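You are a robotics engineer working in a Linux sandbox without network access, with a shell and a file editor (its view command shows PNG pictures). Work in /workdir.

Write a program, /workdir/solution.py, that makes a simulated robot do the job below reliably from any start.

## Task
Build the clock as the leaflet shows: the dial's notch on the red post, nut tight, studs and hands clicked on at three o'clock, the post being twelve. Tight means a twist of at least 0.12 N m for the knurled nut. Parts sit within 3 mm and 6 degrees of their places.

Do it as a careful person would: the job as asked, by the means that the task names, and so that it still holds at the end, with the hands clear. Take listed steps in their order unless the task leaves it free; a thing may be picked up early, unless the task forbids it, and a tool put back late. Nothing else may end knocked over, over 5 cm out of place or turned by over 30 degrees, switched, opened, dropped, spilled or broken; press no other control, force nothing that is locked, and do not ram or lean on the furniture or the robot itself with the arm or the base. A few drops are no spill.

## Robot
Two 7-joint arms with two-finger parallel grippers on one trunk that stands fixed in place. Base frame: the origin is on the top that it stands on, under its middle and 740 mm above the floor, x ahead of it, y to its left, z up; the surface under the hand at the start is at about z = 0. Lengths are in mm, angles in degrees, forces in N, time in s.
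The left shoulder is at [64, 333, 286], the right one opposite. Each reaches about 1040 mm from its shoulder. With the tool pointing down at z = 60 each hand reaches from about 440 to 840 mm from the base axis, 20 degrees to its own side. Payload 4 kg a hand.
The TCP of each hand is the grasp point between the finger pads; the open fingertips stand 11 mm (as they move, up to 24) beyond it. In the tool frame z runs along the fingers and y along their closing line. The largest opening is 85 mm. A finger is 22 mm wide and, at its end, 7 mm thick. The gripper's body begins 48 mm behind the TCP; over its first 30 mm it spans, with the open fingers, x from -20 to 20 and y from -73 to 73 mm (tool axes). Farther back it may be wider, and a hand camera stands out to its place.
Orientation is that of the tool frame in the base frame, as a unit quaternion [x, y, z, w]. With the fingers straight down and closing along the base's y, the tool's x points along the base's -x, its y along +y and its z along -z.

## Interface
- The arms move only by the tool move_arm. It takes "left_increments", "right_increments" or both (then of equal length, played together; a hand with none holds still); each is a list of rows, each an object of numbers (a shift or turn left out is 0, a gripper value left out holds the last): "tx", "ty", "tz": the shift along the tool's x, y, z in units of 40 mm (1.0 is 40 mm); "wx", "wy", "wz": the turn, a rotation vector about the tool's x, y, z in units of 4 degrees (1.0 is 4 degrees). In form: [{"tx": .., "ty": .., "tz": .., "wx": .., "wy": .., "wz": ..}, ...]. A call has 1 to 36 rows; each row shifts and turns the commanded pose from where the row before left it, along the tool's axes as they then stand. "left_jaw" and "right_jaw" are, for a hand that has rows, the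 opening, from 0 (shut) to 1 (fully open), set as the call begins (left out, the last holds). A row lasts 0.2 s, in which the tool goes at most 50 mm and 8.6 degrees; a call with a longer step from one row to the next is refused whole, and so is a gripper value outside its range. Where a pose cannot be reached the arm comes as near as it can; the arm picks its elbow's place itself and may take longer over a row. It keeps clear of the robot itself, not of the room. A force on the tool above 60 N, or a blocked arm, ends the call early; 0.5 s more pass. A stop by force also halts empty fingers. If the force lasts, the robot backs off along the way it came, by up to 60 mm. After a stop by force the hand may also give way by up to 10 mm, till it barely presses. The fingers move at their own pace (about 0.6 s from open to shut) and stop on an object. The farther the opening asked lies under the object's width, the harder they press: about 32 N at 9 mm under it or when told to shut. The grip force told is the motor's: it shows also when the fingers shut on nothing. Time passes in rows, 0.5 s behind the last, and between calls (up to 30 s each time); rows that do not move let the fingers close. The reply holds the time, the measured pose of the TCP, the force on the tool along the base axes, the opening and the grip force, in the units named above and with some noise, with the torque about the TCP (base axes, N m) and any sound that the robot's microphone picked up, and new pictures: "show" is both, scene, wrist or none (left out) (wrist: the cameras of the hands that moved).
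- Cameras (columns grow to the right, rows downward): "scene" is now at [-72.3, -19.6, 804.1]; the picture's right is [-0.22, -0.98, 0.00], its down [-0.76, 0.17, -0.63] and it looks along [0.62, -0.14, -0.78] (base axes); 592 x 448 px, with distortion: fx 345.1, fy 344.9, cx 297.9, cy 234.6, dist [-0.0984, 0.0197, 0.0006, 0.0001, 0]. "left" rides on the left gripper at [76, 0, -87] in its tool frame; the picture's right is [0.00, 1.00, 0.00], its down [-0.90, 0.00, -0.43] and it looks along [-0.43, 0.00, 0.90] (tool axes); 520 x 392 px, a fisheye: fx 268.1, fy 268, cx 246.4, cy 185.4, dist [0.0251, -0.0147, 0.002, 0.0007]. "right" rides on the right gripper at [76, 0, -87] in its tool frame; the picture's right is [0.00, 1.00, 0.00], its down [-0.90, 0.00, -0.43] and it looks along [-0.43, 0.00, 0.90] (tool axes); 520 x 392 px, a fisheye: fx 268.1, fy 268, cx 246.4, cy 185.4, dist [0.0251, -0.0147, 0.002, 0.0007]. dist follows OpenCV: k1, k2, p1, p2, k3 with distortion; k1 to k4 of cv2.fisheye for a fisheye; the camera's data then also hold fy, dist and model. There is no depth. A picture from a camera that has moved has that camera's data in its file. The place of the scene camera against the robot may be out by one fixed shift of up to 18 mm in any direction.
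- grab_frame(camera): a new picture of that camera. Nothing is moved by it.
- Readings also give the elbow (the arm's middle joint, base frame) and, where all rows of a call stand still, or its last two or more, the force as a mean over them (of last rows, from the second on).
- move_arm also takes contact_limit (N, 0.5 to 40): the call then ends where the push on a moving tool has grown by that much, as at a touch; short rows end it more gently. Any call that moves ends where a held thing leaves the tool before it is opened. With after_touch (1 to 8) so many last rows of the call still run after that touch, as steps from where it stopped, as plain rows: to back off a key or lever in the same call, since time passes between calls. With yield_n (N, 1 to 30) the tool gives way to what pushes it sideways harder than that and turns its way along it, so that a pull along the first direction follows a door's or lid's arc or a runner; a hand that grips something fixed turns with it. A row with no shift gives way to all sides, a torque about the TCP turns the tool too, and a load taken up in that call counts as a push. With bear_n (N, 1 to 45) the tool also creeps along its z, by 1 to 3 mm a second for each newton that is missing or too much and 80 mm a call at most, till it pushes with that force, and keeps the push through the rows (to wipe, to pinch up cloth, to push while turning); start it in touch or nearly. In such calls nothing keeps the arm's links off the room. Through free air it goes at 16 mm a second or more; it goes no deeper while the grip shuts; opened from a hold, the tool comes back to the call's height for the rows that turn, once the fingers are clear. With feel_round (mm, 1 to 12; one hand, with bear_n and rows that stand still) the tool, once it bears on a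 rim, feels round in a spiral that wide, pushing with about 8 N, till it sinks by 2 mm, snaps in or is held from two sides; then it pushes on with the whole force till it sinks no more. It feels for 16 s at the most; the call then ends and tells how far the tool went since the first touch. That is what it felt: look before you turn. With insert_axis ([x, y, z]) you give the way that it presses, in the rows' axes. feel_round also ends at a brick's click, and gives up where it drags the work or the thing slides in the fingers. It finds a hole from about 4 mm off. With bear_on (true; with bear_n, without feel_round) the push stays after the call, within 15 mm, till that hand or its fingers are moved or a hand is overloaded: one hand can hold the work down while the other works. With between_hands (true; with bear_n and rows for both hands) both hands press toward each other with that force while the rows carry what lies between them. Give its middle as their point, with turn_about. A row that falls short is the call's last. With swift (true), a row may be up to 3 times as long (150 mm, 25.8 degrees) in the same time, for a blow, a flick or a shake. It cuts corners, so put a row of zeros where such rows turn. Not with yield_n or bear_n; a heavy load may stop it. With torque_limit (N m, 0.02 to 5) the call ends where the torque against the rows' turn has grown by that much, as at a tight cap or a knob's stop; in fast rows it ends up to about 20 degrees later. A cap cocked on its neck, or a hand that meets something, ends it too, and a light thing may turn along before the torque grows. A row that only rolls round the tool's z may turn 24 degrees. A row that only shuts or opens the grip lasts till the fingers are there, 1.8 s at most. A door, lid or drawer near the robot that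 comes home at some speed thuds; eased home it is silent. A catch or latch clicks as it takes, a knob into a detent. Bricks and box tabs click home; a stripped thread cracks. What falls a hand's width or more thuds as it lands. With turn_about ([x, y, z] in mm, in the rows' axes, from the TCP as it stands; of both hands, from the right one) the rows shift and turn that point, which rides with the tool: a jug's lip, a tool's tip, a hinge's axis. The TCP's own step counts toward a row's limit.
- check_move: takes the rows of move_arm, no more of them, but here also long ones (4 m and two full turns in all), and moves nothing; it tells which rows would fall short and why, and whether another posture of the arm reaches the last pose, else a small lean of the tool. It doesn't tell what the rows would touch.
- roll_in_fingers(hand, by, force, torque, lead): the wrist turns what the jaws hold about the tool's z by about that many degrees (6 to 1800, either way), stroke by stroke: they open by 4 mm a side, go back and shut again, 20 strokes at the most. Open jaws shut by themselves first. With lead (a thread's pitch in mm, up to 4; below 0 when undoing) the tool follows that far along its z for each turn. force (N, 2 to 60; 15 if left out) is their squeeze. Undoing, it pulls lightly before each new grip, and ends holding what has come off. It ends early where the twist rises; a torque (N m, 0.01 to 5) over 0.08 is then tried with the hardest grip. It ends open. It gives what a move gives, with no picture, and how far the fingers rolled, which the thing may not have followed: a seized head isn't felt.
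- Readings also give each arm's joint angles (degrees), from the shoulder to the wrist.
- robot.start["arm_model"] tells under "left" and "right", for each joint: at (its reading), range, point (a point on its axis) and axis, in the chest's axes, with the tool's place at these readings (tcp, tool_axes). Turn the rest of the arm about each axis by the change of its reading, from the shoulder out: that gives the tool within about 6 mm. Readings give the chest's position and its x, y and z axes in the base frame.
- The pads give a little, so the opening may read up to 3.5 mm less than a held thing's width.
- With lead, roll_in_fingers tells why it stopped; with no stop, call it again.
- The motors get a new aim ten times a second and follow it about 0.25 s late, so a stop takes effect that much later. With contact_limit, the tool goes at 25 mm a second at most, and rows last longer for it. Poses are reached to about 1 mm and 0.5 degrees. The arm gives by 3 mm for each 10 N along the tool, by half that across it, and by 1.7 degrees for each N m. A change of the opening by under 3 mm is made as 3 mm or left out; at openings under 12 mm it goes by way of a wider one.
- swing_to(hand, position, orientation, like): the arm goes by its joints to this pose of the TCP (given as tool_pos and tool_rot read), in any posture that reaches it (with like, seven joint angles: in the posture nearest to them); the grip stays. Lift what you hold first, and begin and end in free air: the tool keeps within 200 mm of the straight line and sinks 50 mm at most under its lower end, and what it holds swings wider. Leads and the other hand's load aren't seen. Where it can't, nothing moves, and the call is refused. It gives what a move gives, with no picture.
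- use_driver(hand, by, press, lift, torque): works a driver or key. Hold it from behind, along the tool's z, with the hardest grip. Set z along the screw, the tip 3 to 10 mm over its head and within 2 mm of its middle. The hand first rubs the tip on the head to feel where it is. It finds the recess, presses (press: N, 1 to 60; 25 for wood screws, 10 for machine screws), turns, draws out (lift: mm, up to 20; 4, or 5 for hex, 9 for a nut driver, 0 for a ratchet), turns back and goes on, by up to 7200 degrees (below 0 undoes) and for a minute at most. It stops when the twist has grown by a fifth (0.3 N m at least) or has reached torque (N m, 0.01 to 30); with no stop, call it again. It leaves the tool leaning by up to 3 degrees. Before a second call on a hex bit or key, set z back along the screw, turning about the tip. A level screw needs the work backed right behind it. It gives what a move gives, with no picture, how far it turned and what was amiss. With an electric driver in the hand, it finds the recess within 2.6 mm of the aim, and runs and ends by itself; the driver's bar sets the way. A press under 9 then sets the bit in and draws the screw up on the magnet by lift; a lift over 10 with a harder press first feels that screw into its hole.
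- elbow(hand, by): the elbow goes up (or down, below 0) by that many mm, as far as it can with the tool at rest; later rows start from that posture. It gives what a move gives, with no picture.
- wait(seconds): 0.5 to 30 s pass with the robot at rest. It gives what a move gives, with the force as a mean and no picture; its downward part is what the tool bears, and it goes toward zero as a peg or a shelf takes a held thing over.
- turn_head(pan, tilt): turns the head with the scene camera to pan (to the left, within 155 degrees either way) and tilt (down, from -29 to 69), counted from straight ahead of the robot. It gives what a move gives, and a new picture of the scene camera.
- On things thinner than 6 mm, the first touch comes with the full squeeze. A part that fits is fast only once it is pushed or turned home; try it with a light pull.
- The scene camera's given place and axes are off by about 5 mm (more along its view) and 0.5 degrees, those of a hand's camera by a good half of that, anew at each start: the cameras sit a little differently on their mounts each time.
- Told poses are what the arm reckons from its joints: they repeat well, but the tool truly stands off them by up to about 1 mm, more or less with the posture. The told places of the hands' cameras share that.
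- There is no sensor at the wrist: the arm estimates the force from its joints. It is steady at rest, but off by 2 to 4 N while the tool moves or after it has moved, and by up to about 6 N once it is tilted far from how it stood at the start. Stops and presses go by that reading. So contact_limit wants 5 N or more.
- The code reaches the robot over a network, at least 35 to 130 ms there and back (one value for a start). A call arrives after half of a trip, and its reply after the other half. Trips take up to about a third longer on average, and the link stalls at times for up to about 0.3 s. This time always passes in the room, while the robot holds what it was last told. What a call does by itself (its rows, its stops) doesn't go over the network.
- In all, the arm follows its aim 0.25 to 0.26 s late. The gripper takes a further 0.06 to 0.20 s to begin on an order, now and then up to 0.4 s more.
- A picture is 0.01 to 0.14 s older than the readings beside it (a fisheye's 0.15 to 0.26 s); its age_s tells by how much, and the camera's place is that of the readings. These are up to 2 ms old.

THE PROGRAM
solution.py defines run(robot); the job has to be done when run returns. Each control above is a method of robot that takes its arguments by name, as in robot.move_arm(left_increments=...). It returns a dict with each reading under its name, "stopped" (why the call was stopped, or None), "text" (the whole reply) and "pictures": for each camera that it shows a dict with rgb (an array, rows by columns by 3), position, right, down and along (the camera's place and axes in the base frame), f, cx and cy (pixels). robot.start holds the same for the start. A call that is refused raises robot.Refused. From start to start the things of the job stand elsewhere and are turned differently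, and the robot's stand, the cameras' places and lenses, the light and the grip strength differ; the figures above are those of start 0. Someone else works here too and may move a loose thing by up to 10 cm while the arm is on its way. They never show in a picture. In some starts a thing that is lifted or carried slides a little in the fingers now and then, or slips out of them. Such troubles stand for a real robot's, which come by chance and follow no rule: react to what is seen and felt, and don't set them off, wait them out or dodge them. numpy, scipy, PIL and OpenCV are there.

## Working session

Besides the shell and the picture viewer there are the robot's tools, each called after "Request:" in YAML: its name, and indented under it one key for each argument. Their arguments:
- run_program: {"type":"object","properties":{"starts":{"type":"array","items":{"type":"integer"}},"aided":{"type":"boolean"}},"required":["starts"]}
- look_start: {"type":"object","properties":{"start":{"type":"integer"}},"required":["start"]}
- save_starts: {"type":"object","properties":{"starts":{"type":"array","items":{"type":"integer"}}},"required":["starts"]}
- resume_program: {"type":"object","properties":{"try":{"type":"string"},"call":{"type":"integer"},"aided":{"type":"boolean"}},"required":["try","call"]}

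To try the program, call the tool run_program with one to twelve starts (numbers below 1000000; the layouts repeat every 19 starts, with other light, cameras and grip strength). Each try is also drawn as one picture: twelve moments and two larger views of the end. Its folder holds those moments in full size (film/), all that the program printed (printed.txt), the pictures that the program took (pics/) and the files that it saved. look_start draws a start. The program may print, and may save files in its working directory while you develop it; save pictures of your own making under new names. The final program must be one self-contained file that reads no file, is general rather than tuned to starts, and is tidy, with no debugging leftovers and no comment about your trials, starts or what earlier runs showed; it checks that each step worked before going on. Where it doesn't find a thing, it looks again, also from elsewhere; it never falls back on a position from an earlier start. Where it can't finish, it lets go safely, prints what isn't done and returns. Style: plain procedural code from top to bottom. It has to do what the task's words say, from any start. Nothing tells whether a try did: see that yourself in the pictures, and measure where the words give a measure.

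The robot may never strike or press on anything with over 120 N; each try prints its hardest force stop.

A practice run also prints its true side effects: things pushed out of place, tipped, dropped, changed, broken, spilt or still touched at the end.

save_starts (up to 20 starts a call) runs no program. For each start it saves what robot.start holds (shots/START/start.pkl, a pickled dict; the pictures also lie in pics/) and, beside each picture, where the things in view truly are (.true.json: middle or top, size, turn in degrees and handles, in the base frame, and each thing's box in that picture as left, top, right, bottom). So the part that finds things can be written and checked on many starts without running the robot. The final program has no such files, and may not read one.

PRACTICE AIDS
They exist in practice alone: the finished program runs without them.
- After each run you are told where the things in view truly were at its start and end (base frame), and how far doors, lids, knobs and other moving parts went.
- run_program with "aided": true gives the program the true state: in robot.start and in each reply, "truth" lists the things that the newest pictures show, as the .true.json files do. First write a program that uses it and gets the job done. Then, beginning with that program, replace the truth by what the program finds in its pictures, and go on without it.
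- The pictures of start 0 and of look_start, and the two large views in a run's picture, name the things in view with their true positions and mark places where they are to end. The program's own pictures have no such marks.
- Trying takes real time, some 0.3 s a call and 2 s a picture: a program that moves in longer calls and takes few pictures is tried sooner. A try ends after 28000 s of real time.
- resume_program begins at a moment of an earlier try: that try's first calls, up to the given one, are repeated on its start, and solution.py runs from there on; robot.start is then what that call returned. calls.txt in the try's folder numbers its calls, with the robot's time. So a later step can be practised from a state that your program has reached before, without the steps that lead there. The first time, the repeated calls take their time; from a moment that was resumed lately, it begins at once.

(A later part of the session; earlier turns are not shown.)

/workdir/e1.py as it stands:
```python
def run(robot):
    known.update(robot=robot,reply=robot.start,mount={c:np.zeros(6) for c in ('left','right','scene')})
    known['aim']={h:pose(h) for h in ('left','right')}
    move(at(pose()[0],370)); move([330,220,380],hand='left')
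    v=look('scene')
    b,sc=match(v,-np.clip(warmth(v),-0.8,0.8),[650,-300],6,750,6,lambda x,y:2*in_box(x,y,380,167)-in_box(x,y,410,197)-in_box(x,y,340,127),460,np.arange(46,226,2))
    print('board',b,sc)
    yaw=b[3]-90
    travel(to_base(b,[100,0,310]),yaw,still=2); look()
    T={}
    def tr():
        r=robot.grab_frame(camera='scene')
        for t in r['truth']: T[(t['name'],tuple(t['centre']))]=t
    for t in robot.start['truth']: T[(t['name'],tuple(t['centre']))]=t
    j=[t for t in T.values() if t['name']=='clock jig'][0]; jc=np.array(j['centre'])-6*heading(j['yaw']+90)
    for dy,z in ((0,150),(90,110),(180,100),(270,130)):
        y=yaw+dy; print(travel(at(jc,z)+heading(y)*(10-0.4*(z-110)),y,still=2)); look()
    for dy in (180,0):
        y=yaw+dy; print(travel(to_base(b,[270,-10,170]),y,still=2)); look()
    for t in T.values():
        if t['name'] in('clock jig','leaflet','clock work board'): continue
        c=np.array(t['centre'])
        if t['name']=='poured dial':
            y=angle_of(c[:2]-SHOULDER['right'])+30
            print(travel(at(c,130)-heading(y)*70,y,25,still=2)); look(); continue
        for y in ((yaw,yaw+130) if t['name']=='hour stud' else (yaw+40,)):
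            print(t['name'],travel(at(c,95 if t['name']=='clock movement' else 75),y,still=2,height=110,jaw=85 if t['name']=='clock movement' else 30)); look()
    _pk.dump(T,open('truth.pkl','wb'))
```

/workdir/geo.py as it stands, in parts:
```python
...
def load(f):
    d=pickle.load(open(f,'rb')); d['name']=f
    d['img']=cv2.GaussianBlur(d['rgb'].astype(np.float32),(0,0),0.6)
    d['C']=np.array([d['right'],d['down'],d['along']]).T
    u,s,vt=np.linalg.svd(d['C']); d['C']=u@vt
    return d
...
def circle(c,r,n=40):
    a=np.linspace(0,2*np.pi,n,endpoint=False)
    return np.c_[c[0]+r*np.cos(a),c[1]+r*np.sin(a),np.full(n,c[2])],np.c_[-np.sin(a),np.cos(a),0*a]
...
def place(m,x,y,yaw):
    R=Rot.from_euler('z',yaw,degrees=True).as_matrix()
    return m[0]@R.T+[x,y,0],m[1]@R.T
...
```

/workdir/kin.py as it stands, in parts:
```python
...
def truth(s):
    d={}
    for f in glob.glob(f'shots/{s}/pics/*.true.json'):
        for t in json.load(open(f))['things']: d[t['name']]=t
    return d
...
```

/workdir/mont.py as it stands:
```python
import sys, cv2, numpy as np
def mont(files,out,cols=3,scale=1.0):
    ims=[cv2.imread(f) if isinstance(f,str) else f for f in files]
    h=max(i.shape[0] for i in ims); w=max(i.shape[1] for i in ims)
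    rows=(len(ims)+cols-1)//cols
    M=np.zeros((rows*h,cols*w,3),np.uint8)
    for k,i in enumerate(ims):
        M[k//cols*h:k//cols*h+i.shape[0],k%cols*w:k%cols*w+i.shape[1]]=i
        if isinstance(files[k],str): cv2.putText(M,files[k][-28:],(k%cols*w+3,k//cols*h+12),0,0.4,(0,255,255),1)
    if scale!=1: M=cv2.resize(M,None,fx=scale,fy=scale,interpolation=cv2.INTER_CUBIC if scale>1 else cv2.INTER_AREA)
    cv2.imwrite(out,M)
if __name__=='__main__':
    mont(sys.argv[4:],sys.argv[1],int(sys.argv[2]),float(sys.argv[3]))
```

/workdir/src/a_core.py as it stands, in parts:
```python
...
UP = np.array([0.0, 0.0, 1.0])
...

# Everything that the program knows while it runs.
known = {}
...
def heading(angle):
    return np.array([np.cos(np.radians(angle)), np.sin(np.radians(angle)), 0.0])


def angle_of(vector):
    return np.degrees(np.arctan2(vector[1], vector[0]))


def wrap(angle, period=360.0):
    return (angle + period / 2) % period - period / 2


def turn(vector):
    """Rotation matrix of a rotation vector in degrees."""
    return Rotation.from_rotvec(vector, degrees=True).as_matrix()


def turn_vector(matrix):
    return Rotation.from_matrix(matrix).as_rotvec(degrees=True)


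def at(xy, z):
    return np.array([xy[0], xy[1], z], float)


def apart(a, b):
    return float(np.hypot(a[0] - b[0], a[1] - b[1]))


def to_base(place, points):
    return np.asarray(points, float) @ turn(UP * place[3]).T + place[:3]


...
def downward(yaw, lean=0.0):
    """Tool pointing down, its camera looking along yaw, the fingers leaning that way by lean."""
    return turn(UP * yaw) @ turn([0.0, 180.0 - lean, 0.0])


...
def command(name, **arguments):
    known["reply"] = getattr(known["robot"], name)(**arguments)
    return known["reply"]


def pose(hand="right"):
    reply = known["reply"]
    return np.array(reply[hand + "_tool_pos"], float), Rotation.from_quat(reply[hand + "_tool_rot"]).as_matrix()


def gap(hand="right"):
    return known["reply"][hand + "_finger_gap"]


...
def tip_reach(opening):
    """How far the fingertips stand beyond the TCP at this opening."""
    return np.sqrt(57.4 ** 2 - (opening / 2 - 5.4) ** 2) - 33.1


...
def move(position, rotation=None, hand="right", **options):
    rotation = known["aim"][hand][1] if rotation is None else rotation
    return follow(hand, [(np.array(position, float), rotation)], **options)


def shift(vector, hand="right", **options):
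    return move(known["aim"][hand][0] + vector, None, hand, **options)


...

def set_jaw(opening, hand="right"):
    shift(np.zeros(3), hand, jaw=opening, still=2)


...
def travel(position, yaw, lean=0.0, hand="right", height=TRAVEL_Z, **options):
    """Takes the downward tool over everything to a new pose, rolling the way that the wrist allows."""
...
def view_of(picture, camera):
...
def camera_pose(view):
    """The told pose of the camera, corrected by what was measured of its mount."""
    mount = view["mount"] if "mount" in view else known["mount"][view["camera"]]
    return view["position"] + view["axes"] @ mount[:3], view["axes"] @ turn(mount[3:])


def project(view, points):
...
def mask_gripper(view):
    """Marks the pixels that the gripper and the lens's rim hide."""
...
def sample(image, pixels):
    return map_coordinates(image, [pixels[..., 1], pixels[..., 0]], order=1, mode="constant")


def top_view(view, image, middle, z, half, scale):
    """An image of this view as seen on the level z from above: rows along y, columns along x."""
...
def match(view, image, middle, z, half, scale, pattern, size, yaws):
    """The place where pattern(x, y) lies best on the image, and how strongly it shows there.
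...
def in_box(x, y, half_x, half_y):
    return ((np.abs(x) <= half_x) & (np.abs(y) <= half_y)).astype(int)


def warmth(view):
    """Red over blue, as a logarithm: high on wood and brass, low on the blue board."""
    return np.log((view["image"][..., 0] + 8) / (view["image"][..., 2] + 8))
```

```bash
cd /workdir && python - <<'E'
import pickle,numpy as np
T=pickle.load(open('runs/006_start12/truth.pkl','rb'))
for t in T.values(): print(t)
E
cat > src/b_fit.py <<'E'
def brightness(view):
    return np.sqrt(view["image"].mean(2) / 255)


def darkness(view):
    return -brightness(view)


def red_light(view):
    return view["image"][..., 0] / 255


def redness(view):
    return np.log((view["image"][..., 0] + 8) / (view["image"][..., 1] + 8))


# ---------------------------------------------------------------- fitting outlines to pictures
# An outline has a row for each edge point: x, y, z, the outward direction, and the wall's depth below it.

def ring(radius, z, wall=0.0, middle=(0.0, 0.0), count=28):
    """A round edge; a radius below zero makes it the edge of a hole."""
    angles = np.arange(count) * 360 / count
    out = np.c_[np.cos(np.radians(angles)), np.sin(np.radians(angles))]
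    return np.c_[middle + radius * out, np.full(count, z), angles, np.full(count, wall)]


def path(corners, z, wall=0.0, spacing=4.0):
    """Straight edges through these corners, with the thing on their left."""
    rows = []
    for a, b in zip(np.array(corners[:-1], float), np.array(corners[1:], float)):
        count = max(int(apart(a, b) / spacing), 1)
        rows += [[*(a + (b - a) * (i + 1) / (count + 1)), z, angle_of(b - a) - 90, wall] for i in range(count)]
    return np.array(rows)


def box(half_x, half_y, z, wall=0.0, spacing=4.0):
    return path([(half_x, -half_y), (half_x, half_y), (-half_x, half_y), (-half_x, -half_y), (half_x, -half_y)],
                z, wall, spacing)


def draw(view, outline, place):
    """The pixels of an outline at a place, and the outward direction at each of them.

    A wall that faces the camera shows its foot. Two more values in the place tilt the thing."""
    rotation = turn(UP * place[3]) if len(place) == 4 else turn([*place[4:6], 0]) @ turn(UP * place[3])
    angles = np.radians(outline[:, 3])
    out = np.c_[np.cos(angles), np.sin(angles), 0 * angles] @ rotation.T
    points = outline[:, :3] @ rotation.T + place[:3]
    facing = np.sum((camera_pose(view)[0] - points) * out, 1) > 0
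    points = points - np.outer(facing * outline[:, 4], rotation[:, 2])
    pixels = project(view, points)
    along = project(view, points + 0.1 * np.cross(rotation[:, 2], out)) - pixels
    return pixels, np.c_[-along[:, 1], along[:, 0]] / np.linalg.norm(along, axis=1, keepdims=True)


def find_edges(view, image, pixels, out, width):
    """Where the image falls most steeply across an outline: the pixels, the fall, and which ones are in sight."""
    steps = np.arange(-width - 1, width + 1.01, 0.25)
    grid = pixels[:, None] + out[:, None] * steps[:, None]
    values = sample(image, grid)
    fall = values[:, :-6] - values[:, 6:]
    rows, best = np.arange(len(pixels)), np.clip(fall.argmax(1), 1, fall.shape[1] - 2)
    a, b, c = fall[rows, best - 1], fall[rows, best], fall[rows, best + 1]
    offset = steps[3 + best] + 0.125 * np.clip((a - c) / np.minimum(a - 2 * b + c, -1e-9), -2, 2)
    seen = sample(view["free"].astype(np.float32), grid[:, ::4]).min(1) > 0.5
    return pixels + out * offset[:, None], np.where((b >= a) & (b >= c), b, 0.0), seen


def fit(views, layer, drawing, start, spread, widths, least=0.02):
    """The values for which drawing(view, values) lies on the edges of the views' layer, and the share that does.

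    spread says how far each value may be from its start; widths are the pixels searched in each round."""
    values, spread = np.array(start, float), np.array(spread, float)
    images, free, share = [layer(view) for view in views], np.flatnonzero(spread), 0.0
    for width in widths:
        drawn = [drawing(view, values) for view in views]
        found = [find_edges(view, image, *lines, width) for view, image, lines in zip(views, images, drawn)]
        pixels, out = (np.concatenate(part) for part in zip(*drawn))
        edges, fall, seen = (np.concatenate(part) for part in zip(*found))
        slopes = []
        for index in free:
            moved = values + 0.01 * (np.arange(len(values)) == index)
            change = np.concatenate([drawing(view, moved)[0] for view in views]) - pixels
            slopes.append(np.clip(np.sum(change * out, 1) / 0.01, -30, 30))
        slopes, miss, good = np.array(slopes).T, np.sum((edges - pixels) * out, 1), seen & (fall > least)
        step = np.zeros(len(free))
        for _ in range(5):
            weight = good / np.hypot(1, (miss - slopes @ step) / (0.3 * width)) / 0.6
            step = np.linalg.lstsq(np.r_[slopes * weight[:, None], np.diag(1 / spread[free])],
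                                   np.r_[miss * weight, ((start - values) / np.maximum(spread, 1e-9))[free]], rcond=None)[0]
        values[free] += step
        share = np.sum(good & (np.abs(miss - slopes @ step) < 0.7)) / max(np.sum(seen), 0.25 * len(seen))
    return values, float(share)


def fit_place(views, layer, outline, place, spread, widths=(4, 3, 2, 1.5), least=0.02):
    return fit(views, layer, lambda view, values: draw(view, outline, values), place, spread, widths, least)


E
cat > off.py <<'E'
"""offline helpers: load the program's source and saved views"""
import pickle,glob,sys,cv2,numpy as np,time
np.set_printoptions(linewidth=200,suppress=True,precision=2)
for _f in sorted(glob.glob('/workdir/src/[a-y]_*.py')): exec(compile(open(_f).read(),_f,'exec'))
from mont import mont
known['mount']={c:np.zeros(6) for c in ('left','right','scene')}
def R(run): return run if '/' in run else glob.glob(f'/workdir/runs/{run}')[0]
def V(run,i,use=False):
    v=pickle.load(open(f'{R(run)}/v{i:03d}.pkl','rb'))
    v["image"]=cv2.GaussianBlur(np.asarray(v["rgb"],np.float32),(0,0),0.6); v["free"]=np.ones(v["image"].shape[:2],np.uint8)
    if use: known.update(v['known'])
    if v['camera']!='scene': mask_gripper(v)
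    return v
def TR(run):
    T={}
    for t in pickle.load(open(R(run)+'/truth.pkl','rb')).values(): T.setdefault(t['name'],[]).append(t)
    return T
def over(v,pix,sc=4,half=None,mid=None,mask=False):
    pix=np.concatenate(pix) if isinstance(pix,list) else pix
    im=v['rgb'][:,:,::-1].copy()
    if mask: im[v['free']==0]=im[v['free']==0]//2+np.array([40,0,0],np.uint8)
    mid=(pix.min(0)+pix.max(0))/2 if mid is None else np.array(mid,float)
    half=int((pix.max(0)-pix.min(0)).max()/2+8) if half is None else half
    o=np.round(mid).astype(int)-half
    im=cv2.warpAffine(im,np.array([[sc,0,-o[0]*sc],[0,sc,-o[1]*sc]],float),(int(2*half*sc),int(2*half*sc)),flags=cv2.INTER_CUBIC)
    for u in (pix-o)*sc: cv2.circle(im,(int(round(u[0])),int(round(u[1]))),1,(0,255,0),-1)
    return im
RUNS=['006_start1','006_start12']+['007_start%d'%s for s in (4,7,13,14,15,18)]
E
cat > t1.py <<'E'
from off import *
POSTS=[68.6*heading(a)[:2] for a in (0,90,180,270)]
JIG=np.vstack([box(36.8,36.8,43)]+[ring(7,55,middle=p,count=16) for p in POSTS])
ims=[]; out={}
for run in RUNS:
    known['mount']['right']=np.zeros(6); t0=time.time()
    T=TR(run); v=V(run,2); b=T.get('clock work board',[None])[0]
    mid=v['tool'][0]
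    p,s=match(v,np.clip(warmth(v),-.3,.5),mid,43,400,3,lambda x,y:2*in_box(x,y,35,35)-in_box(x,y,54,54),78,np.arange(0,90,5))
    p[2]=0
    views=[V(run,i) for i in (3,4,5,6)]
    def dr(outline):
        def f(view,x):
            i=[u is view for u in views].index(True)
            return draw(dict(view,mount=x[4:10]+np.r_[x[10+3*i:13+3*i],0,0,0]),outline,x[:4])
        return f
    x=np.r_[p,np.zeros(18)]
    sp=[20,20,0,10]+[6]*3+[0.7]*3+[0.4]*12
    x,q=fit(views,warmth,dr(box(36.8,36.8,43)),x,sp,(18,10,6),0.05)
    x[10:]=0
    x,q=fit(views,red_light,dr(JIG),x,sp,(5,4,3,2,1.5,1.5))
    j=T['clock jig'][0]; jc=np.array(j['centre'])-6*heading(j['yaw']+90)
    print(run,round(s,2),p[:2]-jc[:2],'fit',x[:2]-jc[:2],round(wrap(x[3]-j['yaw'],90),2),'mount',x[4:10],'q',round(q,2),x[10:],round(time.time()-t0,1))
    out[run]=x[4:10]
    if len(ims)<8: ims+= [over(u,dr(JIG)(u,x)[0],2,120) for u in views]
pickle.dump(out,open('mounts.pkl','wb'))
mont(ims,'v/m.png',4)
E
python t1.py
```

```text
{'name': 'clock jig', 'centre': [613.0, -420.0, 38.0], 'size': [164.0, 176.0, 63.0], 'yaw': 130.0, 'tilt': 0, 'foot_top_z': [6.0, 69.0]}
{'name': 'clock movement', 'centre': [661.0, -199.0, 30.0], 'size': [56.0, 56.0, 48.0], 'yaw': -163.0, 'tilt': 0, 'foot_top_z': [6.0, 55.0]}
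{'name': 'rubber washer', 'centre': [557.0, -143.0, 17.0], 'size': [22.0, 22.0, 2.0], 'yaw': 135.0, 'tilt': 0, 'foot_top_z': [16.0, 18.0]}
{'name': 'poured dial', 'centre': [808.0, -557.0, 39.0], 'size': [170.0, 170.0, 6.0], 'yaw': 100.0, 'tilt': 0, 'foot_top_z': [36.0, 42.0]}
{'name': 'brass washer', 'centre': [521.0, -108.0, 17.0], 'size': [16.0, 16.0, 2.0], 'yaw': 135.0, 'tilt': 0, 'foot_top_z': [16.0, 18.0]}
{'name': 'knurled nut', 'centre': [555.0, -310.0, 10.0], 'size': [16.0, 16.0, 8.0], 'yaw': 174.0, 'tilt': 0, 'foot_top_z': [6.0, 14.0]}
{'name': 'hour stud', 'centre': [595.0, -146.0, 13.0], 'size': [12.0, 12.0, 13.0], 'yaw': -44.0, 'tilt': 0, 'foot_top_z': [6.0, 19.0]}
{'name': 'hour stud', 'centre': [440.0, -184.0, 13.0], 'size': [12.0, 12.0, 13.0], 'yaw': -147.0, 'tilt': 180, 'foot_top_z': [6.0, 19.0]}
{'name': 'hour stud', 'centre': [518.0, -125.0, 12.0], 'size': [12.0, 12.0, 13.0], 'yaw': 158.0, 'tilt': 90, 'foot_top_z': [4.0, 20.0]}
{'name': 'hour stud', 'centre': [397.0, -132.0, 13.0], 'size': [12.0, 12.0, 13.0], 'yaw': 93.0, 'tilt': 0, 'foot_top_z': [6.0, 19.0]}
{'name': 'hour hand', 'centre': [477.0, -280.0, 21.0], 'size': [61.0, 12.0, 6.0], 'yaw': 135.0, 'tilt': 0, 'foot_top_z': [18.0, 24.0]}
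{'name': 'minute hand', 'centre': [432.0, -312.0, 21.0], 'size': [12.0, 80.0, 6.0], 'yaw': 45.0, 'tilt': 0, 'foot_top_z': [18.0, 24.0]}
{'name': 'leaflet', 'centre': [461.0, -617.0, 133.0], 'size': [420.0, 193.0, 265.0], 'yaw': 141.0, 'tilt': 0, 'foot_top_z': [0.0, 265.0]}
006_start1 0.45 [-4.79 -0.89] fit [-0.02  0.2 ] 0.07 mount [ 2.24  2.97 -5.72 -0.23 -0.31  0.07] q 1.0 [-0.2   0.02  0.26  0.16  0.02 -0.17 -0.04  0.11 -0.11  0.08 -0.22 -0.02] 0.7
006_start12 0.36 [ 0.7  -1.76] fit [ 0.02 -1.48] 0.04 mount [ 0.9  -0.75 -0.82  0.09  0.06  0.2 ] q 1.0 [-0.04 -0.01 -0.09  0.09  0.05 -0.01 -0.05 -0.16  0.03  0.    0.04  0.03] 0.7
007_start4 0.42 [-10.04   1.66] fit [-0.72 -0.04] 0.42 mount [-2.63  3.73  0.4  -0.35  0.1  -0.45] q 1.0 [-0.07 -0.01  0.22  0.07  0.06 -0.08  0.02  0.07 -0.15 -0.01 -0.08 -0.01] 0.7
007_start7 0.35 [-3.22  0.73] fit [-0.35  0.03] 0.46 mount [-1.05 -8.51  2.21 -3.01  0.44 -0.09] q 0.62 [-0.12 -0.01  0.25 -0.1  -0.13 -0.23 -0.04  0.57 -0.14  0.26 -0.37  0.09] 0.7
007_start13 0.46 [-0.24  1.66] fit [ 0.52 -1.06] -0.11 mount [-0.77 -1.56  3.87  0.02 -0.    0.2 ] q 0.99 [-0.15  0.12  0.12  0.25 -0.02 -0.18 -0.15 -0.04  0.02  0.06 -0.12  0.01] 0.7
007_start14 0.45 [-3.78  0.77] fit [0.03 1.03] 0.05 mount [-1.66 -1.31  5.05 -0.05  0.07  0.28] q 1.0 [ 0.22 -0.32  0.06 -0.13  0.02 -0.09 -0.11  0.1  -0.4   0.04  0.14  0.4 ] 0.7
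007_start15 0.35 [-2.17 -0.38] fit [-0.58 -0.62] -0.86 mount [-0.52  1.14 -2.97 -0.09  0.    0.26] q 0.98 [ 0.01 -0.08  0.19 -0.04  0.13 -0.38  0.03 -0.05  0.23  0.01 -0.04 -0.06] 0.7
007_start18 0.34 [-9.34 -4.02] fit [-2.71 -1.38] -0.66 mount [ 2.16  2.4  -1.43 -0.   -0.35  0.18] q 0.99 [-0.12 -0.31  0.32  0.13  0.26 -0.3  -0.12 -0.14 -0.04  0.12  0.12 -0.01] 0.7
```

```bash
cd /workdir && sed -i "s/if len(ims)<8:/if run[-2:] in ('t7','18'):/" t1.py && python t1.py >/dev/null; python - <<'E'
from off import *
for run in RUNS:
    v=V(run,3); print(run,v['f'],v['fy'],v['cx'],v['cy'],v['dist'],v.get('age_s'))
E
```

```text
006_start1 268.1 268.0 246.4 185.4 [ 0.03 -0.01  0.    0.  ] 0.207
006_start12 268.1 268.0 246.4 185.4 [ 0.03 -0.01  0.    0.  ] 0.214
007_start4 268.1 268.0 246.4 185.4 [ 0.03 -0.01  0.    0.  ] 0.189
007_start7 268.1 268.0 246.4 185.4 [ 0.03 -0.01  0.    0.  ] 0.185
007_start13 268.1 268.0 246.4 185.4 [ 0.03 -0.01  0.    0.  ] 0.187
007_start14 268.1 268.0 246.4 185.4 [ 0.03 -0.01  0.    0.  ] 0.241
007_start15 268.1 268.0 246.4 185.4 [ 0.03 -0.01  0.    0.  ] 0.208
007_start18 268.1 268.0 246.4 185.4 [ 0.03 -0.01  0.    0.  ] 0.225
```

View /workdir/v/m.png

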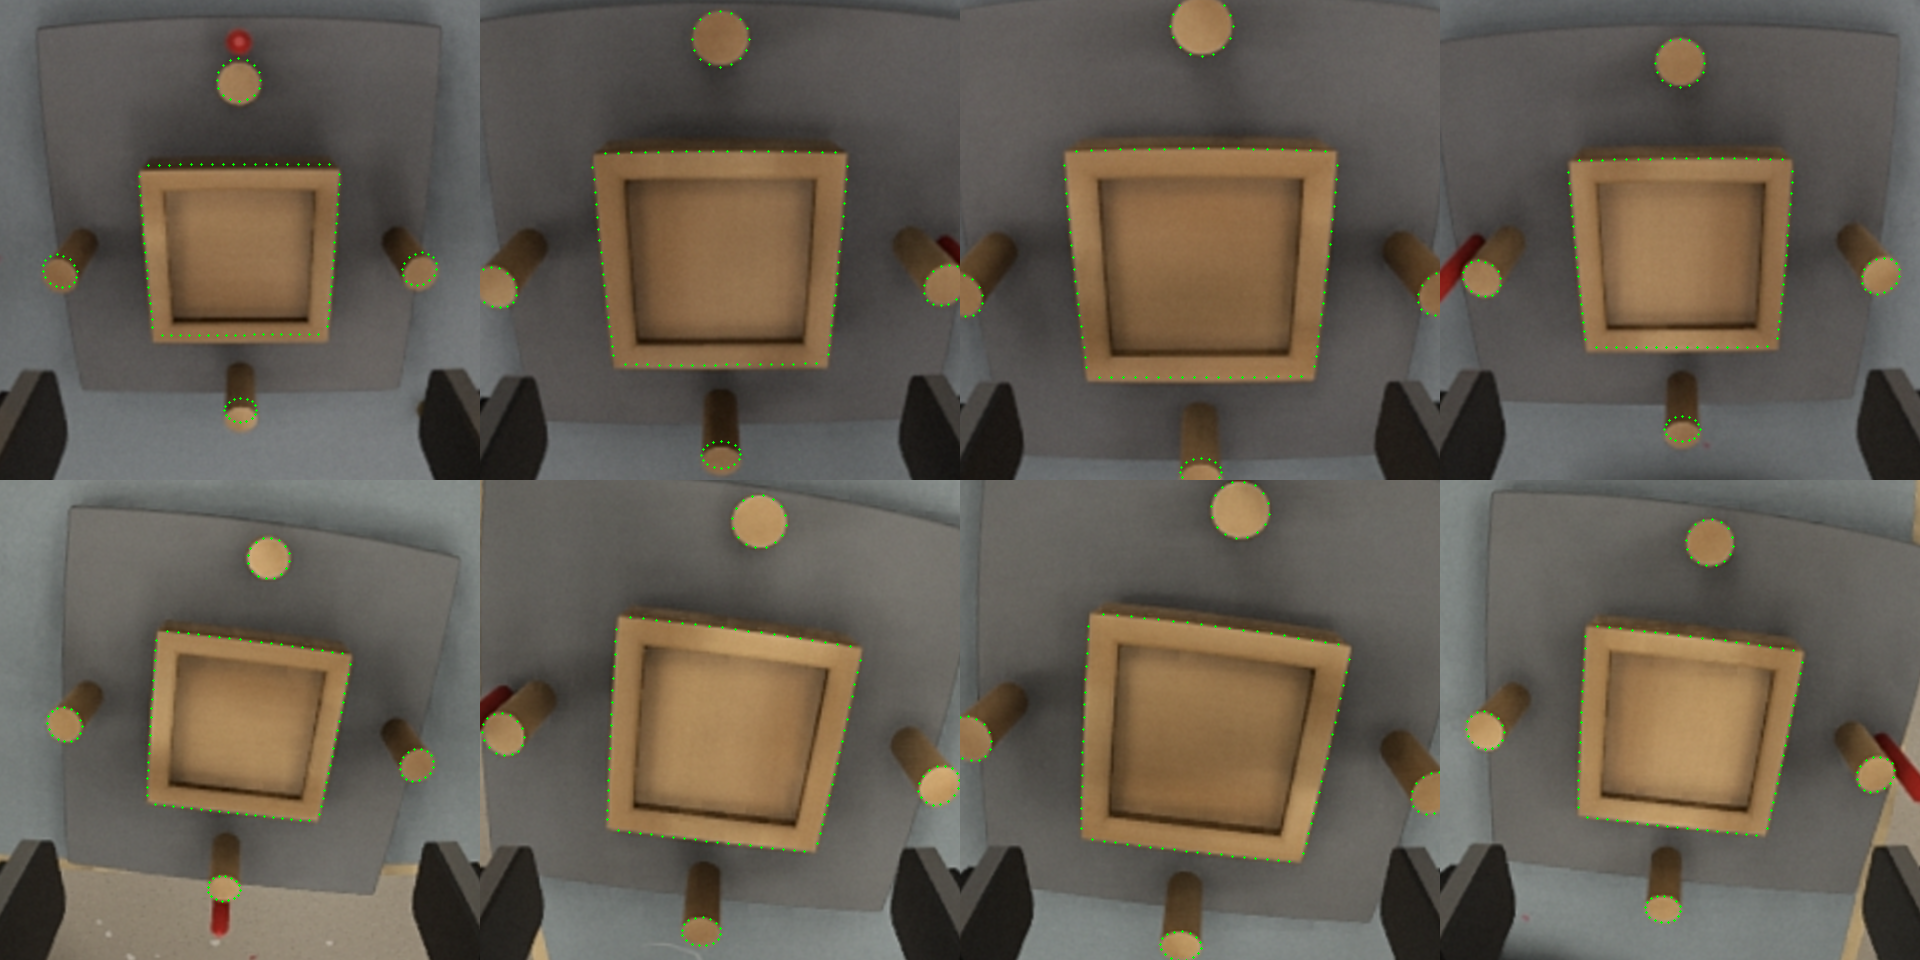

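```bash
cd /workdir && cat > t1.py <<'E'
from off import *
def JIG(g): return np.vstack([box(g[0],g[0],43)]+[ring(g[3],g[2],middle=g[1]*heading(a)[:2],count=16) for a in (0,90,180,270)])
ims=[]; out={}
for run in RUNS:
    known['mount']['right']=np.zeros(6); t0=time.time()
    T=TR(run); v=V(run,2)
    mid=v['tool'][0]
    p,s=match(v,np.clip(warmth(v),-.3,.5),mid,43,400,3,lambda x,y:2*in_box(x,y,35,35)-in_box(x,y,54,54),78,np.arange(0,90,5))
    p[2]=0
    views=[V(run,i) for i in (3,4,5,6)]
    def dr(outline):
        def f(view,x):
            i=[u is view for u in views].index(True)
            return draw(dict(view,mount=x[4:10]+np.r_[x[10+3*i:13+3*i],0,0,0]),outline(x[22:]),x[:4])
        return f
    x=np.r_[p,np.zeros(18),36.8,68.75,55,7]
    x,q=fit(views,warmth,dr(lambda g:box(36.8,36.8,43,23)),x,[20,20,0,10]+[6]*3+[0]*19,(18,10,6),0.05)
    sp=[20,20,0,10]+[6]*3+[0.5]*3+[0.4]*12
    x,q=fit(views,red_light,dr(JIG),x,sp+[0]*4,(5,4,3,2,1.5,1.5))
    x1=x.copy();x[10:22]=0
    x,q2=fit(views,red_light,dr(JIG),x,sp+[2,0,2,2],(2,1.5,1.5))
    print(run,'mount',x1[4:10],'q',round(q,2),'|',x[4:10],x[22:],round(q2,2),x[:4]-x1[:4])
    out[run]=x1[4:10]
pickle.dump(out,open('mounts.pkl','wb'))
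E
python t1.py
```

```text
006_start1 mount [ 2.02  2.57 -5.91 -0.35 -0.23 -0.03] q 1.0 | [ 2.15  2.53 -6.1  -0.37 -0.28  0.03] [36.88 68.75 55.04  7.01] 1.0 [ 0.01 -0.01  0.   -0.07]
006_start12 mount [ 0.83 -1.21 -1.   -0.04  0.08  0.05] q 1.0 | [ 0.81 -1.2  -1.1  -0.04  0.09  0.07] [36.84 68.75 55.03  6.99] 1.0 [ 0.   -0.    0.   -0.01]
007_start4 mount [-2.09  4.07  0.13 -0.25 -0.1  -0.04] q 1.0 | [-2.06  4.09  0.03 -0.25 -0.11 -0.03] [36.82 68.75 55.11  6.97] 1.0 [ 0.   -0.    0.   -0.01]
007_start7 mount [-0.75 -0.56  2.16 -0.19  0.34  0.07] q 1.0 | [-0.89 -0.6   2.08 -0.2   0.39  0.  ] [36.84 68.75 55.03  6.98] 1.0 [0.   0.01 0.   0.08]
007_start13 mount [-0.86 -2.05  3.71 -0.13  0.03  0.06] q 0.99 | [-0.82 -2.03  3.67 -0.13  0.01  0.11] [36.79 68.75 55.1   6.96] 0.99 [ 0.   -0.    0.   -0.04]
007_start14 mount [-1.9  -1.64  4.87 -0.16  0.17 -0.03] q 1.0 | [-2.05 -1.6   4.76 -0.16  0.22 -0.11] [36.83 68.75 55.09  6.99] 1.0 [-0.01  0.01  0.    0.09]
007_start15 mount [-0.71  0.87 -3.17 -0.17  0.07  0.04] q 0.98 | [-0.72  0.91 -3.27 -0.17  0.08  0.05] [36.82 68.75 55.1   6.96] 0.98 [ 0. -0.  0. -0.]
007_start18 mount [ 1.88  1.9  -1.61 -0.16 -0.24 -0.1 ] q 0.99 | [ 1.92  1.94 -1.7  -0.15 -0.26 -0.08] [36.81 68.75 55.12  6.98] 0.99 [-0.   -0.    0.   -0.02]
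```

```bash
cd /workdir && cat > t2.py <<'E'
from off import *
M=pickle.load(open('mounts.pkl','rb'))
ims=[]
for run in RUNS:
    known['mount']['right']=M[run]
    for i in (7,8):
        v=V(run,i); im=v['image']; mid=v['tool'][0]
        L=np.log(im+8)
        t=[top_view(v,L[...,c],mid,14,190,0.8) for c in range(3)]
        seen=t[0][1]; L=np.stack([x[0] for x in t],-1)
        w=L[...,0]-L[...,2]
        ref=np.median(L[seen&(w<np.percentile(w[seen],40))],0)
        L=L-ref
        yel=(L[...,0]+L[...,1])/2-L[...,2]
        g=np.clip(yel/1.3*255,0,255).astype(np.uint8)*seen
        if i==8: ims.append(cv2.applyColorMap(g.astype(np.uint8),cv2.COLORMAP_TURBO)[::-1]); print(run,np.exp(ref)-8)
mont(ims,'v/m.png',4)
E
python t2.py
```

```text
006_start1 [115.23 124.74 133.24]
006_start12 [107.29 112.92 111.  ]
007_start4 [109.21 120.1  128.21]
007_start7 [111.08 114.37 115.45]
007_start13 [ 94.22 107.65 121.26]
007_start14 [61.93 71.85 77.91]
007_start15 [113.53 115.24 113.38]
007_start18 [140.08 146.5  143.47]
```

View /workdir/v/m.png

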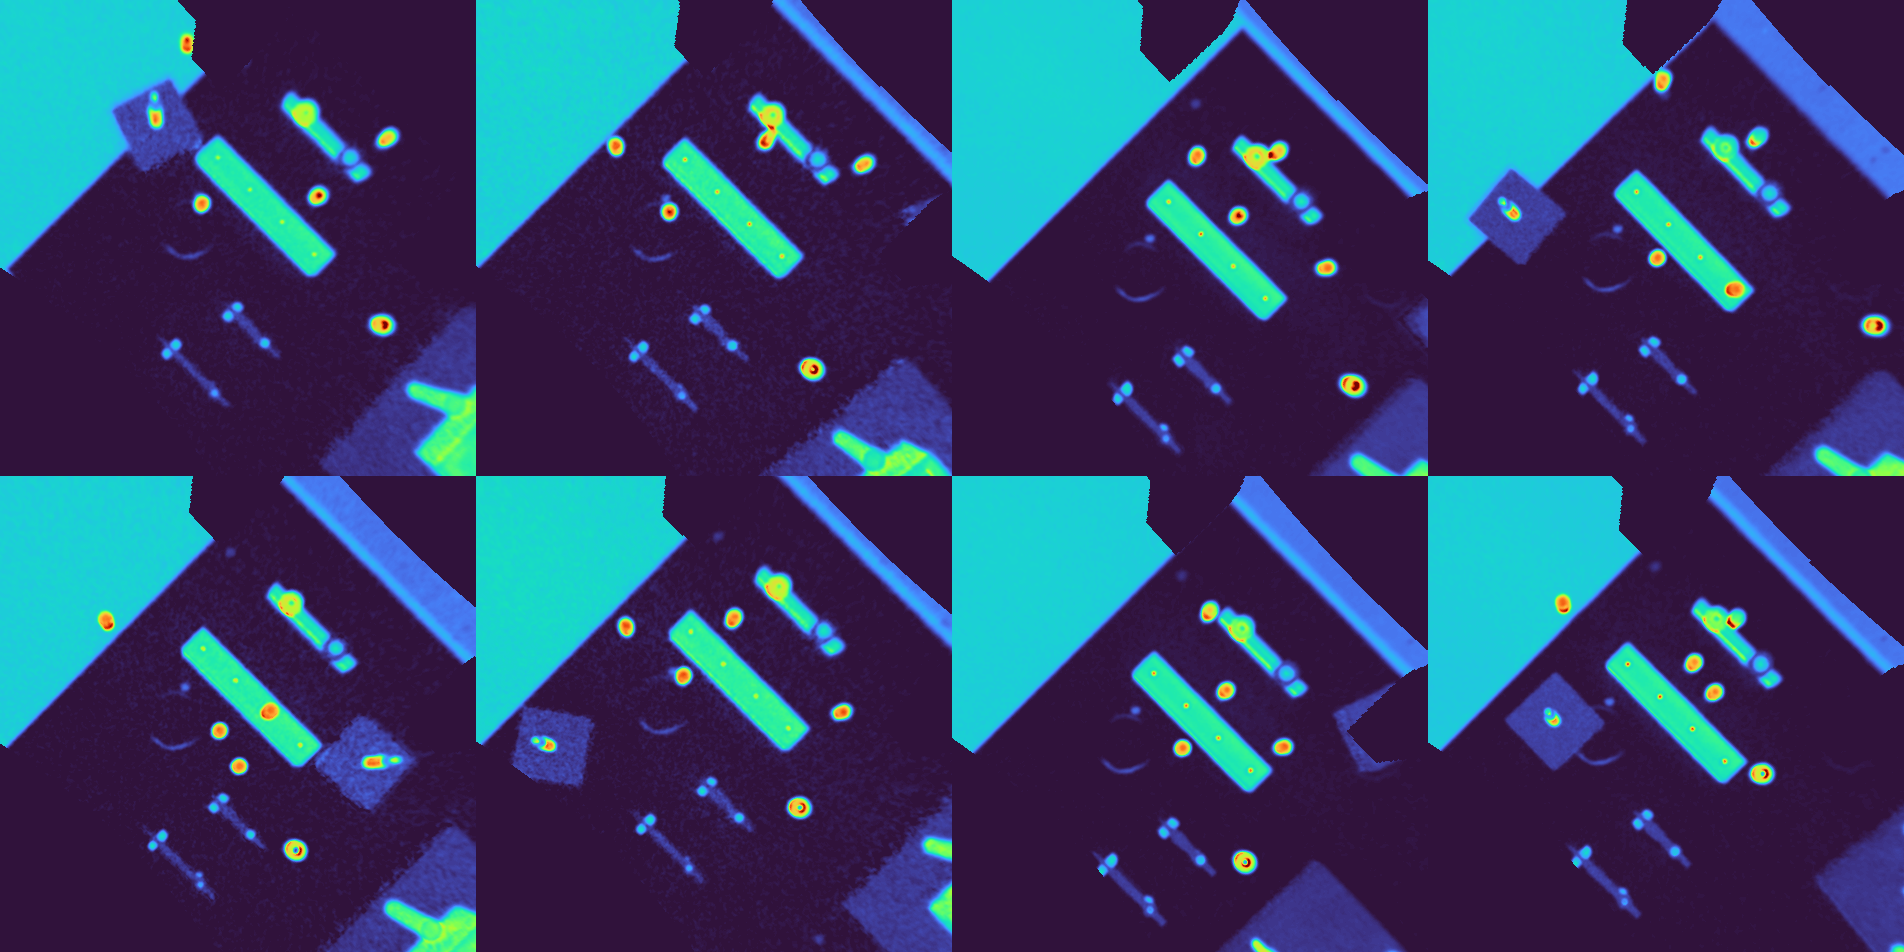

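```bash
cd /workdir && cat > src/c_jig.py <<'E'
# ---------------------------------------------------------------- the board and the jig

JIG_RIM = np.vstack([box(36.8, 36.8, 43)] + [ring(7, 55, middle=HOLE_RADIUS * heading(a)[:2], count=16) for a in (0, 90, 180, 270)])


def find_board():
    """Finds the blue board in a picture of the scene camera."""
    def pattern(x, y):
        return 2 * in_box(x, y, 380, 167) - in_box(x, y, 410, 197) - in_box(x, y, 340, 127)

    view = look("scene")
    place, score = match(view, -np.clip(warmth(view), -0.8, 0.8), [650, -300], BOARD_Z, 750, 6, pattern, 460, np.arange(46, 226, 2))
    known["board"] = place


def find_jig():
    """Finds the jig from above the board, then measures it and the mount of the right camera from four sides."""
    def pattern(x, y):
        return 2 * in_box(x, y, 35, 35) - in_box(x, y, 54, 54)

    yaw = known["board"][3] - 90
    travel(to_base(known["board"], [100, 0, 310]), yaw, still=2, jaw=85)
    view = look()
    place, score = match(view, np.clip(warmth(view), -0.3, 0.5), known["board"], 43, 400, 3, pattern, 78, np.arange(0, 90, 5))
    views = []
    for way, z in ((0, 150), (90, 110), (180, 100), (270, 130)):
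        travel(at(place, z) + heading(yaw + way) * (54 - 0.4 * z), yaw + way, still=2)
        views.append(dict(look(), index=len(views)))
    known["jig"], known["mount"]["right"], share = calibrate(views, np.r_[place[:2], 0, place[3]])
    known["jig"][3] = twelve_way(views, known["jig"])
    print("jig", known["jig"], known["mount"]["right"], share)


def calibrate(views, jig, jig_spread=(20, 20, 0, 10)):
    """The jig's place and the camera's mount that fit these views; each view may be a little off as well."""
    def drawing(outline):
        return lambda view, values: draw(dict(view, mount=values[4:10] + np.r_[values[10:].reshape(-1, 3)[view["index"]], 0, 0, 0]),
                                         outline, values[:4])

    count = 3 * len(views)
    values, _ = fit(views, warmth, drawing(box(36.8, 36.8, 43, 23)), np.r_[jig, np.zeros(6 + count)],
                    [*jig_spread, 6, 6, 6, 0, 0, 0] + [0] * count, (18, 10, 6), 0.05)
    values, share = fit(views, red_light, drawing(JIG_RIM), values,
                        [*jig_spread, 6, 6, 6, 0.5, 0.5, 0.5] + [0.4] * count, (5, 4, 3, 2, 1.5, 1.5))
    return values[:4], values[4:10], share


def twelve_way(views, jig):
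    """The direction from the jig's middle to its red post."""
    ways = jig[3] + np.arange(4) * 90
    reds = [sum(sample(redness(view), project(view, at(jig, 62) + 82 * heading(way))[None])[0] for view in views) for way in ways]
    return wrap(ways[np.argmax(reds)])


E
python - <<'E'
s=open('/workdir/src/a_core.py').read()
s=s.replace('''# Everything that the program knows''','''# The work.
BOARD_Z = 6.0
HOLE_RADIUS = 68.75         # of the stud holes in the dial, and of the jig's posts under them

# Everything that the program knows''')
s=s.replace('''def set_jaw(''','''def approach(position, rotation, back=(10.0, 5.0, 0.0), hand="right"):
    """Goes to a pose along the fingers in steps, taking out after each step what the arm has fallen short."""
    trim, twist = np.zeros(3), np.zeros(3)
    for distance in back:
        goal = position - distance * rotation[:, 2]
        reply = move(goal + trim, turn(twist) @ rotation, hand, step=12, contact_limit=None if distance == back[0] else 12)
        if reply["stopped"]:
            return False
        now, now_rotation = pose(hand)
        trim = np.clip(trim + goal - now, -2.5, 2.5)
        twist = np.clip(twist + turn_vector(rotation @ now_rotation.T), -1.5, 1.5)
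    return True


def set_jaw(''')
s=s.replace('''    known["reply"] = getattr(known["robot"], name)(**arguments)''','''    known["reply"] = getattr(known["robot"], name)(**{key: value for key, value in arguments.items() if value is not None})''')
open('/workdir/src/a_core.py','w').write(s)
E
cat > src/zdev.py <<'E'
# ---- development hooks
import pickle as _pk, sys as _sys
np.set_printoptions(linewidth=200, suppress=True, precision=2)
_look, _command, _print = look, command, print
_log = open("log.txt", "w")
def log(*a): _print(*a, file=_log, flush=True)
def print(*a): log(*a); _print(*a)
def _state(): return {k: x for k, x in known.items() if k not in ("robot", "reply")}
def _truth(r):
    if "truth" in r: known["truth"] = r["truth"]
def tru(name):
    return [t for t in known.get("truth", []) if t["name"] == name]
def look(camera="right"):
    r = known["robot"].grab_frame(camera=camera); _truth(r)
    v = view_of(r["pictures"][camera], camera)
    n = known["npic"] = known.get("npic", 0) + 1
    d = {k: x for k, x in v.items() if k not in ("image", "free")}
    known["ncall"] = known.get("ncall", 0) + 1
    d["known"] = _state()
    d["who"] = [_sys._getframe(i).f_code.co_name for i in (1, 2)]
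    _pk.dump(d, open("v%03d.pkl" % n, "wb"))
    log("   [%d] pic %d %s %s" % (known["ncall"], n, camera, d["who"]))
    return v
def command(name, **a):
    known["ncall"] = known.get("ncall", 0) + 1
    r = _command(name, **a)
    h = "left" if ("left_increments" in a or a.get("hand") == "left") else "right"
    opts = {k.replace("_increments", "").replace("contact_limit", "cl"): (len(x) if k.endswith("increments") else (round(x, 2) if isinstance(x, float) else x)) for k, x in a.items() if k not in ("position", "orientation", "like") and x is not None}
    extra = {k: x for k, x in r.items() if not k.startswith(("left", "right", "chest", "head")) and k not in ("text", "pictures", "t", "stopped", "truth")}
    e = pose(h)[0] - known["aim"][h][0]
    log("   [%d] t%.0f %s%s p%s e%s F%s g%s %s %s" % (known["ncall"], r["t"], "" if name == "move_arm" else name, str(opts).replace("'", ""), r[h + "_tool_pos"], np.round(e, 1), r[h + "_ft_force"], r[h + "_finger_gap"], (r["stopped"] or "")[:250], str(extra)[:500] if extra else ""))
    open("texts.txt", "a").write("[%d] %s\n" % (known["ncall"], r["text"]))
    return r
def mark(label):
    _pk.dump(_state(), open("state_%s.pkl" % label, "wb")); log("== mark", label, "call", known.get("ncall", 0))
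def begin(robot, path=None):
    known.update(robot=robot, reply=robot.start, mount={c: np.zeros(6) for c in ("left", "right", "scene")})
    known["aim"] = {h: pose(h) for h in ("left", "right")}
    _truth(robot.start)
    if path: known.update(_pk.loads(path))
E
rm src/dev.py
cat > build.py <<'E'
"""build.py exp.py [run label]: solution.py = src + dev hooks + experiment"""
import sys,glob,pickle
s=''.join(open(f).read() for f in sorted(glob.glob('/workdir/src/[a-y]_*.py')))
if len(sys.argv)>1:
    s+='\n'+open('/workdir/src/zdev.py').read()
    st=None
    if len(sys.argv)>2:
        d=pickle.load(open(glob.glob(f'/workdir/runs/{sys.argv[2]}*/state_{sys.argv[3]}.pkl')[0],'rb')); st=pickle.dumps(d); print('resume at call',d['ncall'])
    s+=f'\nSTATE={st!r}\nLABEL={(sys.argv[3] if st else None)!r}\n'+open(sys.argv[1]).read()
open('/workdir/solution.py','w').write(s.rstrip('\n')+'\n')
compile(s,'solution.py','exec')
E
cat > e2.py <<'E'
MOVEMENT=box(28,28,16,16)
RUBBER=np.vstack([ring(11,2.5,2.5),ring(-4.4,2.5,count=12)])
def grab(p,yaw,tipz,width,squeeze):
    R=downward(yaw); goal=at(p,tipz+tip_reach(width))
    approach(goal,R,(20,8,0))
    t,Q=pose(); held=(p[:3]-t)@Q
    set_jaw(width-squeeze); shift(np.zeros(3),still=2); look()
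    shift(UP*40,step=10,still=2); look()
    print('held',held,gap()); return held
def run(robot):
    begin(robot,STATE)
    move(at(pose()[0],370)); move([330,220,380],hand='left')
    find_board(); find_jig(); mark('jig')
    travel(to_base(known['board'],[250,-10,170]),known['board'][3]+90,still=2); look()
    m=tru('clock movement')[0]; rw=tru('rubber washer')[0]
    p=np.r_[m['centre'][:2],6,m['yaw']]; yaw=p[3]+90*np.round(wrap(170-p[3])/90)
    travel(at(p,95),yaw,still=2); p,q=fit_place([look()],darkness,MOVEMENT,p,[5,5,0,5]); print(p,q,m)
    set_jaw(70)
    held=grab(p,yaw,14.5,56,9)
    J=known['jig']; yaw=J[3]+90*np.round(wrap(170-J[3])/90); R=downward(yaw)
    goal=at(J,36)-R@held
    travel(goal+UP*35,yaw,still=2); look()
    approach(goal+UP*9,R,(14,7,0))
    shift(-UP*11,step=1.5,contact_limit=6); print('seat',pose()[0]-goal)
    set_jaw(68); shift(UP*50,still=2,jaw=68); v=look()
    s,q=fit_place([v],darkness,MOVEMENT,np.r_[J[:2],36,J[3]],[5,5,0,5]); print('shaft',s-J,q)
    travel(at(J,120),yaw-90,still=2,height=120,jaw=85); v2=look()
    s,q=fit_place([v2],darkness,MOVEMENT,np.r_[J[:2],36,J[3]],[5,5,0,5]); print('shaft',s-J,q)
    s,q=fit_place([v,v2],darkness,MOVEMENT,np.r_[J[:2],36,J[3]],[5,5,3,5]); print('shaft',s-J,q)
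    known['shaft']=s; mark('movement')
    p=np.r_[rw['centre'][:2],16,0]; yaw=known['board'][3]
    travel(at(p,75),yaw+90,still=2,jaw=34); v=look(); print(fit_place([v],darkness,RUBBER,p,[5,5,0,0]))
    travel(at(p,75),yaw,still=2,height=70); v2=look(); print(fit_place([v2],darkness,RUBBER,p,[5,5,0,0]))
    p,q=fit_place([v,v2],darkness,RUBBER,p,[5,5,3,0]); print(p,q)
    held=grab(p,yaw,p[2]-1.5,22,2)
    R=downward(yaw); goal=at(s,52)-R@held
    travel(goal+UP*45,yaw,still=2); look()
    approach(goal+UP*20,R,(20,14,8,4,0)); look()
    shift(-UP*17,step=1.5,contact_limit=6); print('seat',pose()[0]-goal); look()
    set_jaw(34); shift(UP*50,still=2); look(); print(tru('rubber washer'),tru('clock movement'))
    mark('rubber')
E
python build.py e2.py
```

```text
(no output)
```

Request:
run_program:
  starts: [0]
  aided: true

```text
start 0: the program ran to its end; ended at 85 s after 62 calls; force stops 0; side effects: none; picture: runs/008_start0/film.png
truly, at the start (base frame, mm): clock jig middle [583.0, -328.0, 38.0], turned 134.0 degrees; clock movement middle [527.0, -117.0, 30.0], turned -41.0 degrees; rubber washer middle [498.0, -69.0, 17.0], turned 134.0 degrees; poured dial middle [744.0, -485.0, 39.0], turned 99.0 degrees; brass washer middle [464.0, -33.0, 17.0], turned 134.0 degrees; knurled nut middle [523.0, -193.0, 10.0], turned 104.0 degrees; hour stud middle [431.0, -137.0, 13.0], turned -152.0 degrees; hour stud middle [543.0, -53.0, 13.0], turned 35.0 degrees; hour stud middle [491.0, -30.0, 13.0], turned 170.0 degrees; hour stud middle [474.0, 3.0, 13.0], turned 62.0 degrees; hour hand middle [417.0, -204.0, 21.0], turned 134.0 degrees; minute hand middle [371.0, -236.0, 21.0], turned 44.0 degrees; leaflet middle [471.0,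 -609.0, 133.0], turned 138.0 degrees; clock work board middle [603.0, -309.0, 18.0], turned 134.0 degrees
truly, at the end (base frame, mm): clock jig middle [583.0, -328.0, 38.0], turned 134.0 degrees; clock movement middle [588.0, -324.0, 60.0], turned -46.0 degrees; rubber washer middle [588.0, -324.0, 54.0], turned 134.0 degrees; poured dial middle [744.0, -485.0, 39.0], turned 99.0 degrees; brass washer middle [464.0, -33.0, 17.0], turned 134.0 degrees; knurled nut middle [523.0, -193.0, 10.0], turned 104.0 degrees; hour stud middle [431.0, -137.0, 13.0], turned -152.0 degrees; hour hand middle [417.0, -204.0, 21.0], turned 134.0 degrees; minute hand middle [371.0, -236.0, 21.0], turned 44.0 degrees; clock work board middle [603.0, -309.0, 18.0], turned 134.0 degrees; leaflet middle [471.0, -609.0, 133.0], turned 138.0 degrees
jig [ 587.86 -325.03    0.   -135.84] [ 2.18  0.7   4.96 -0.07 -0.1  -0.02] 1.0
[ 527.19 -117.77    6.    -41.19] 0.75 {'name': 'clock movement', 'centre': [527.0, -117.0, 30.0], 'size': [56.0, 56.0, 48.0], 'yaw': -41.0, 'tilt': 0, 'foot_top_z': [6.0, 55.0]}
held [ 0.03  0.41 29.  ] 55.9
seat [0.17 0.22 5.2 ]
shaft [-0.32  1.01 36.    0.24] 0.7142857142857143
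shaft [ 1.24  1.03 36.    0.18] 0.7142857142857143
shaft [ 0.49  0.32 34.94  0.38] 0.75
(array([499.58, -68.76,  16.  ,   0.  ]), 0.575)
(array([499.65, -69.84,  16.  ,   0.  ]), 0.625)
[499.02 -69.25  14.56   0.  ] 0.6875
held [-0.53 -0.3  22.34] 22.1
seat [-0.01  1.11  2.86]
[{'name': 'rubber washer', 'centre': [588.0, -324.0, 54.0], 'size': [22.0, 22.0, 2.0], 'yaw': 134.0, 'tilt': 0, 'foot_top_z': [53.0, 55.0]}] [{'name': 'clock movement', 'centre': [588.0, -324.0, 60.0], 'size': [56.0, 56.0, 48.0], 'yaw': -46.0, 'tilt': 0, 'foot_top_z': [36.0, 85.0]}]
```

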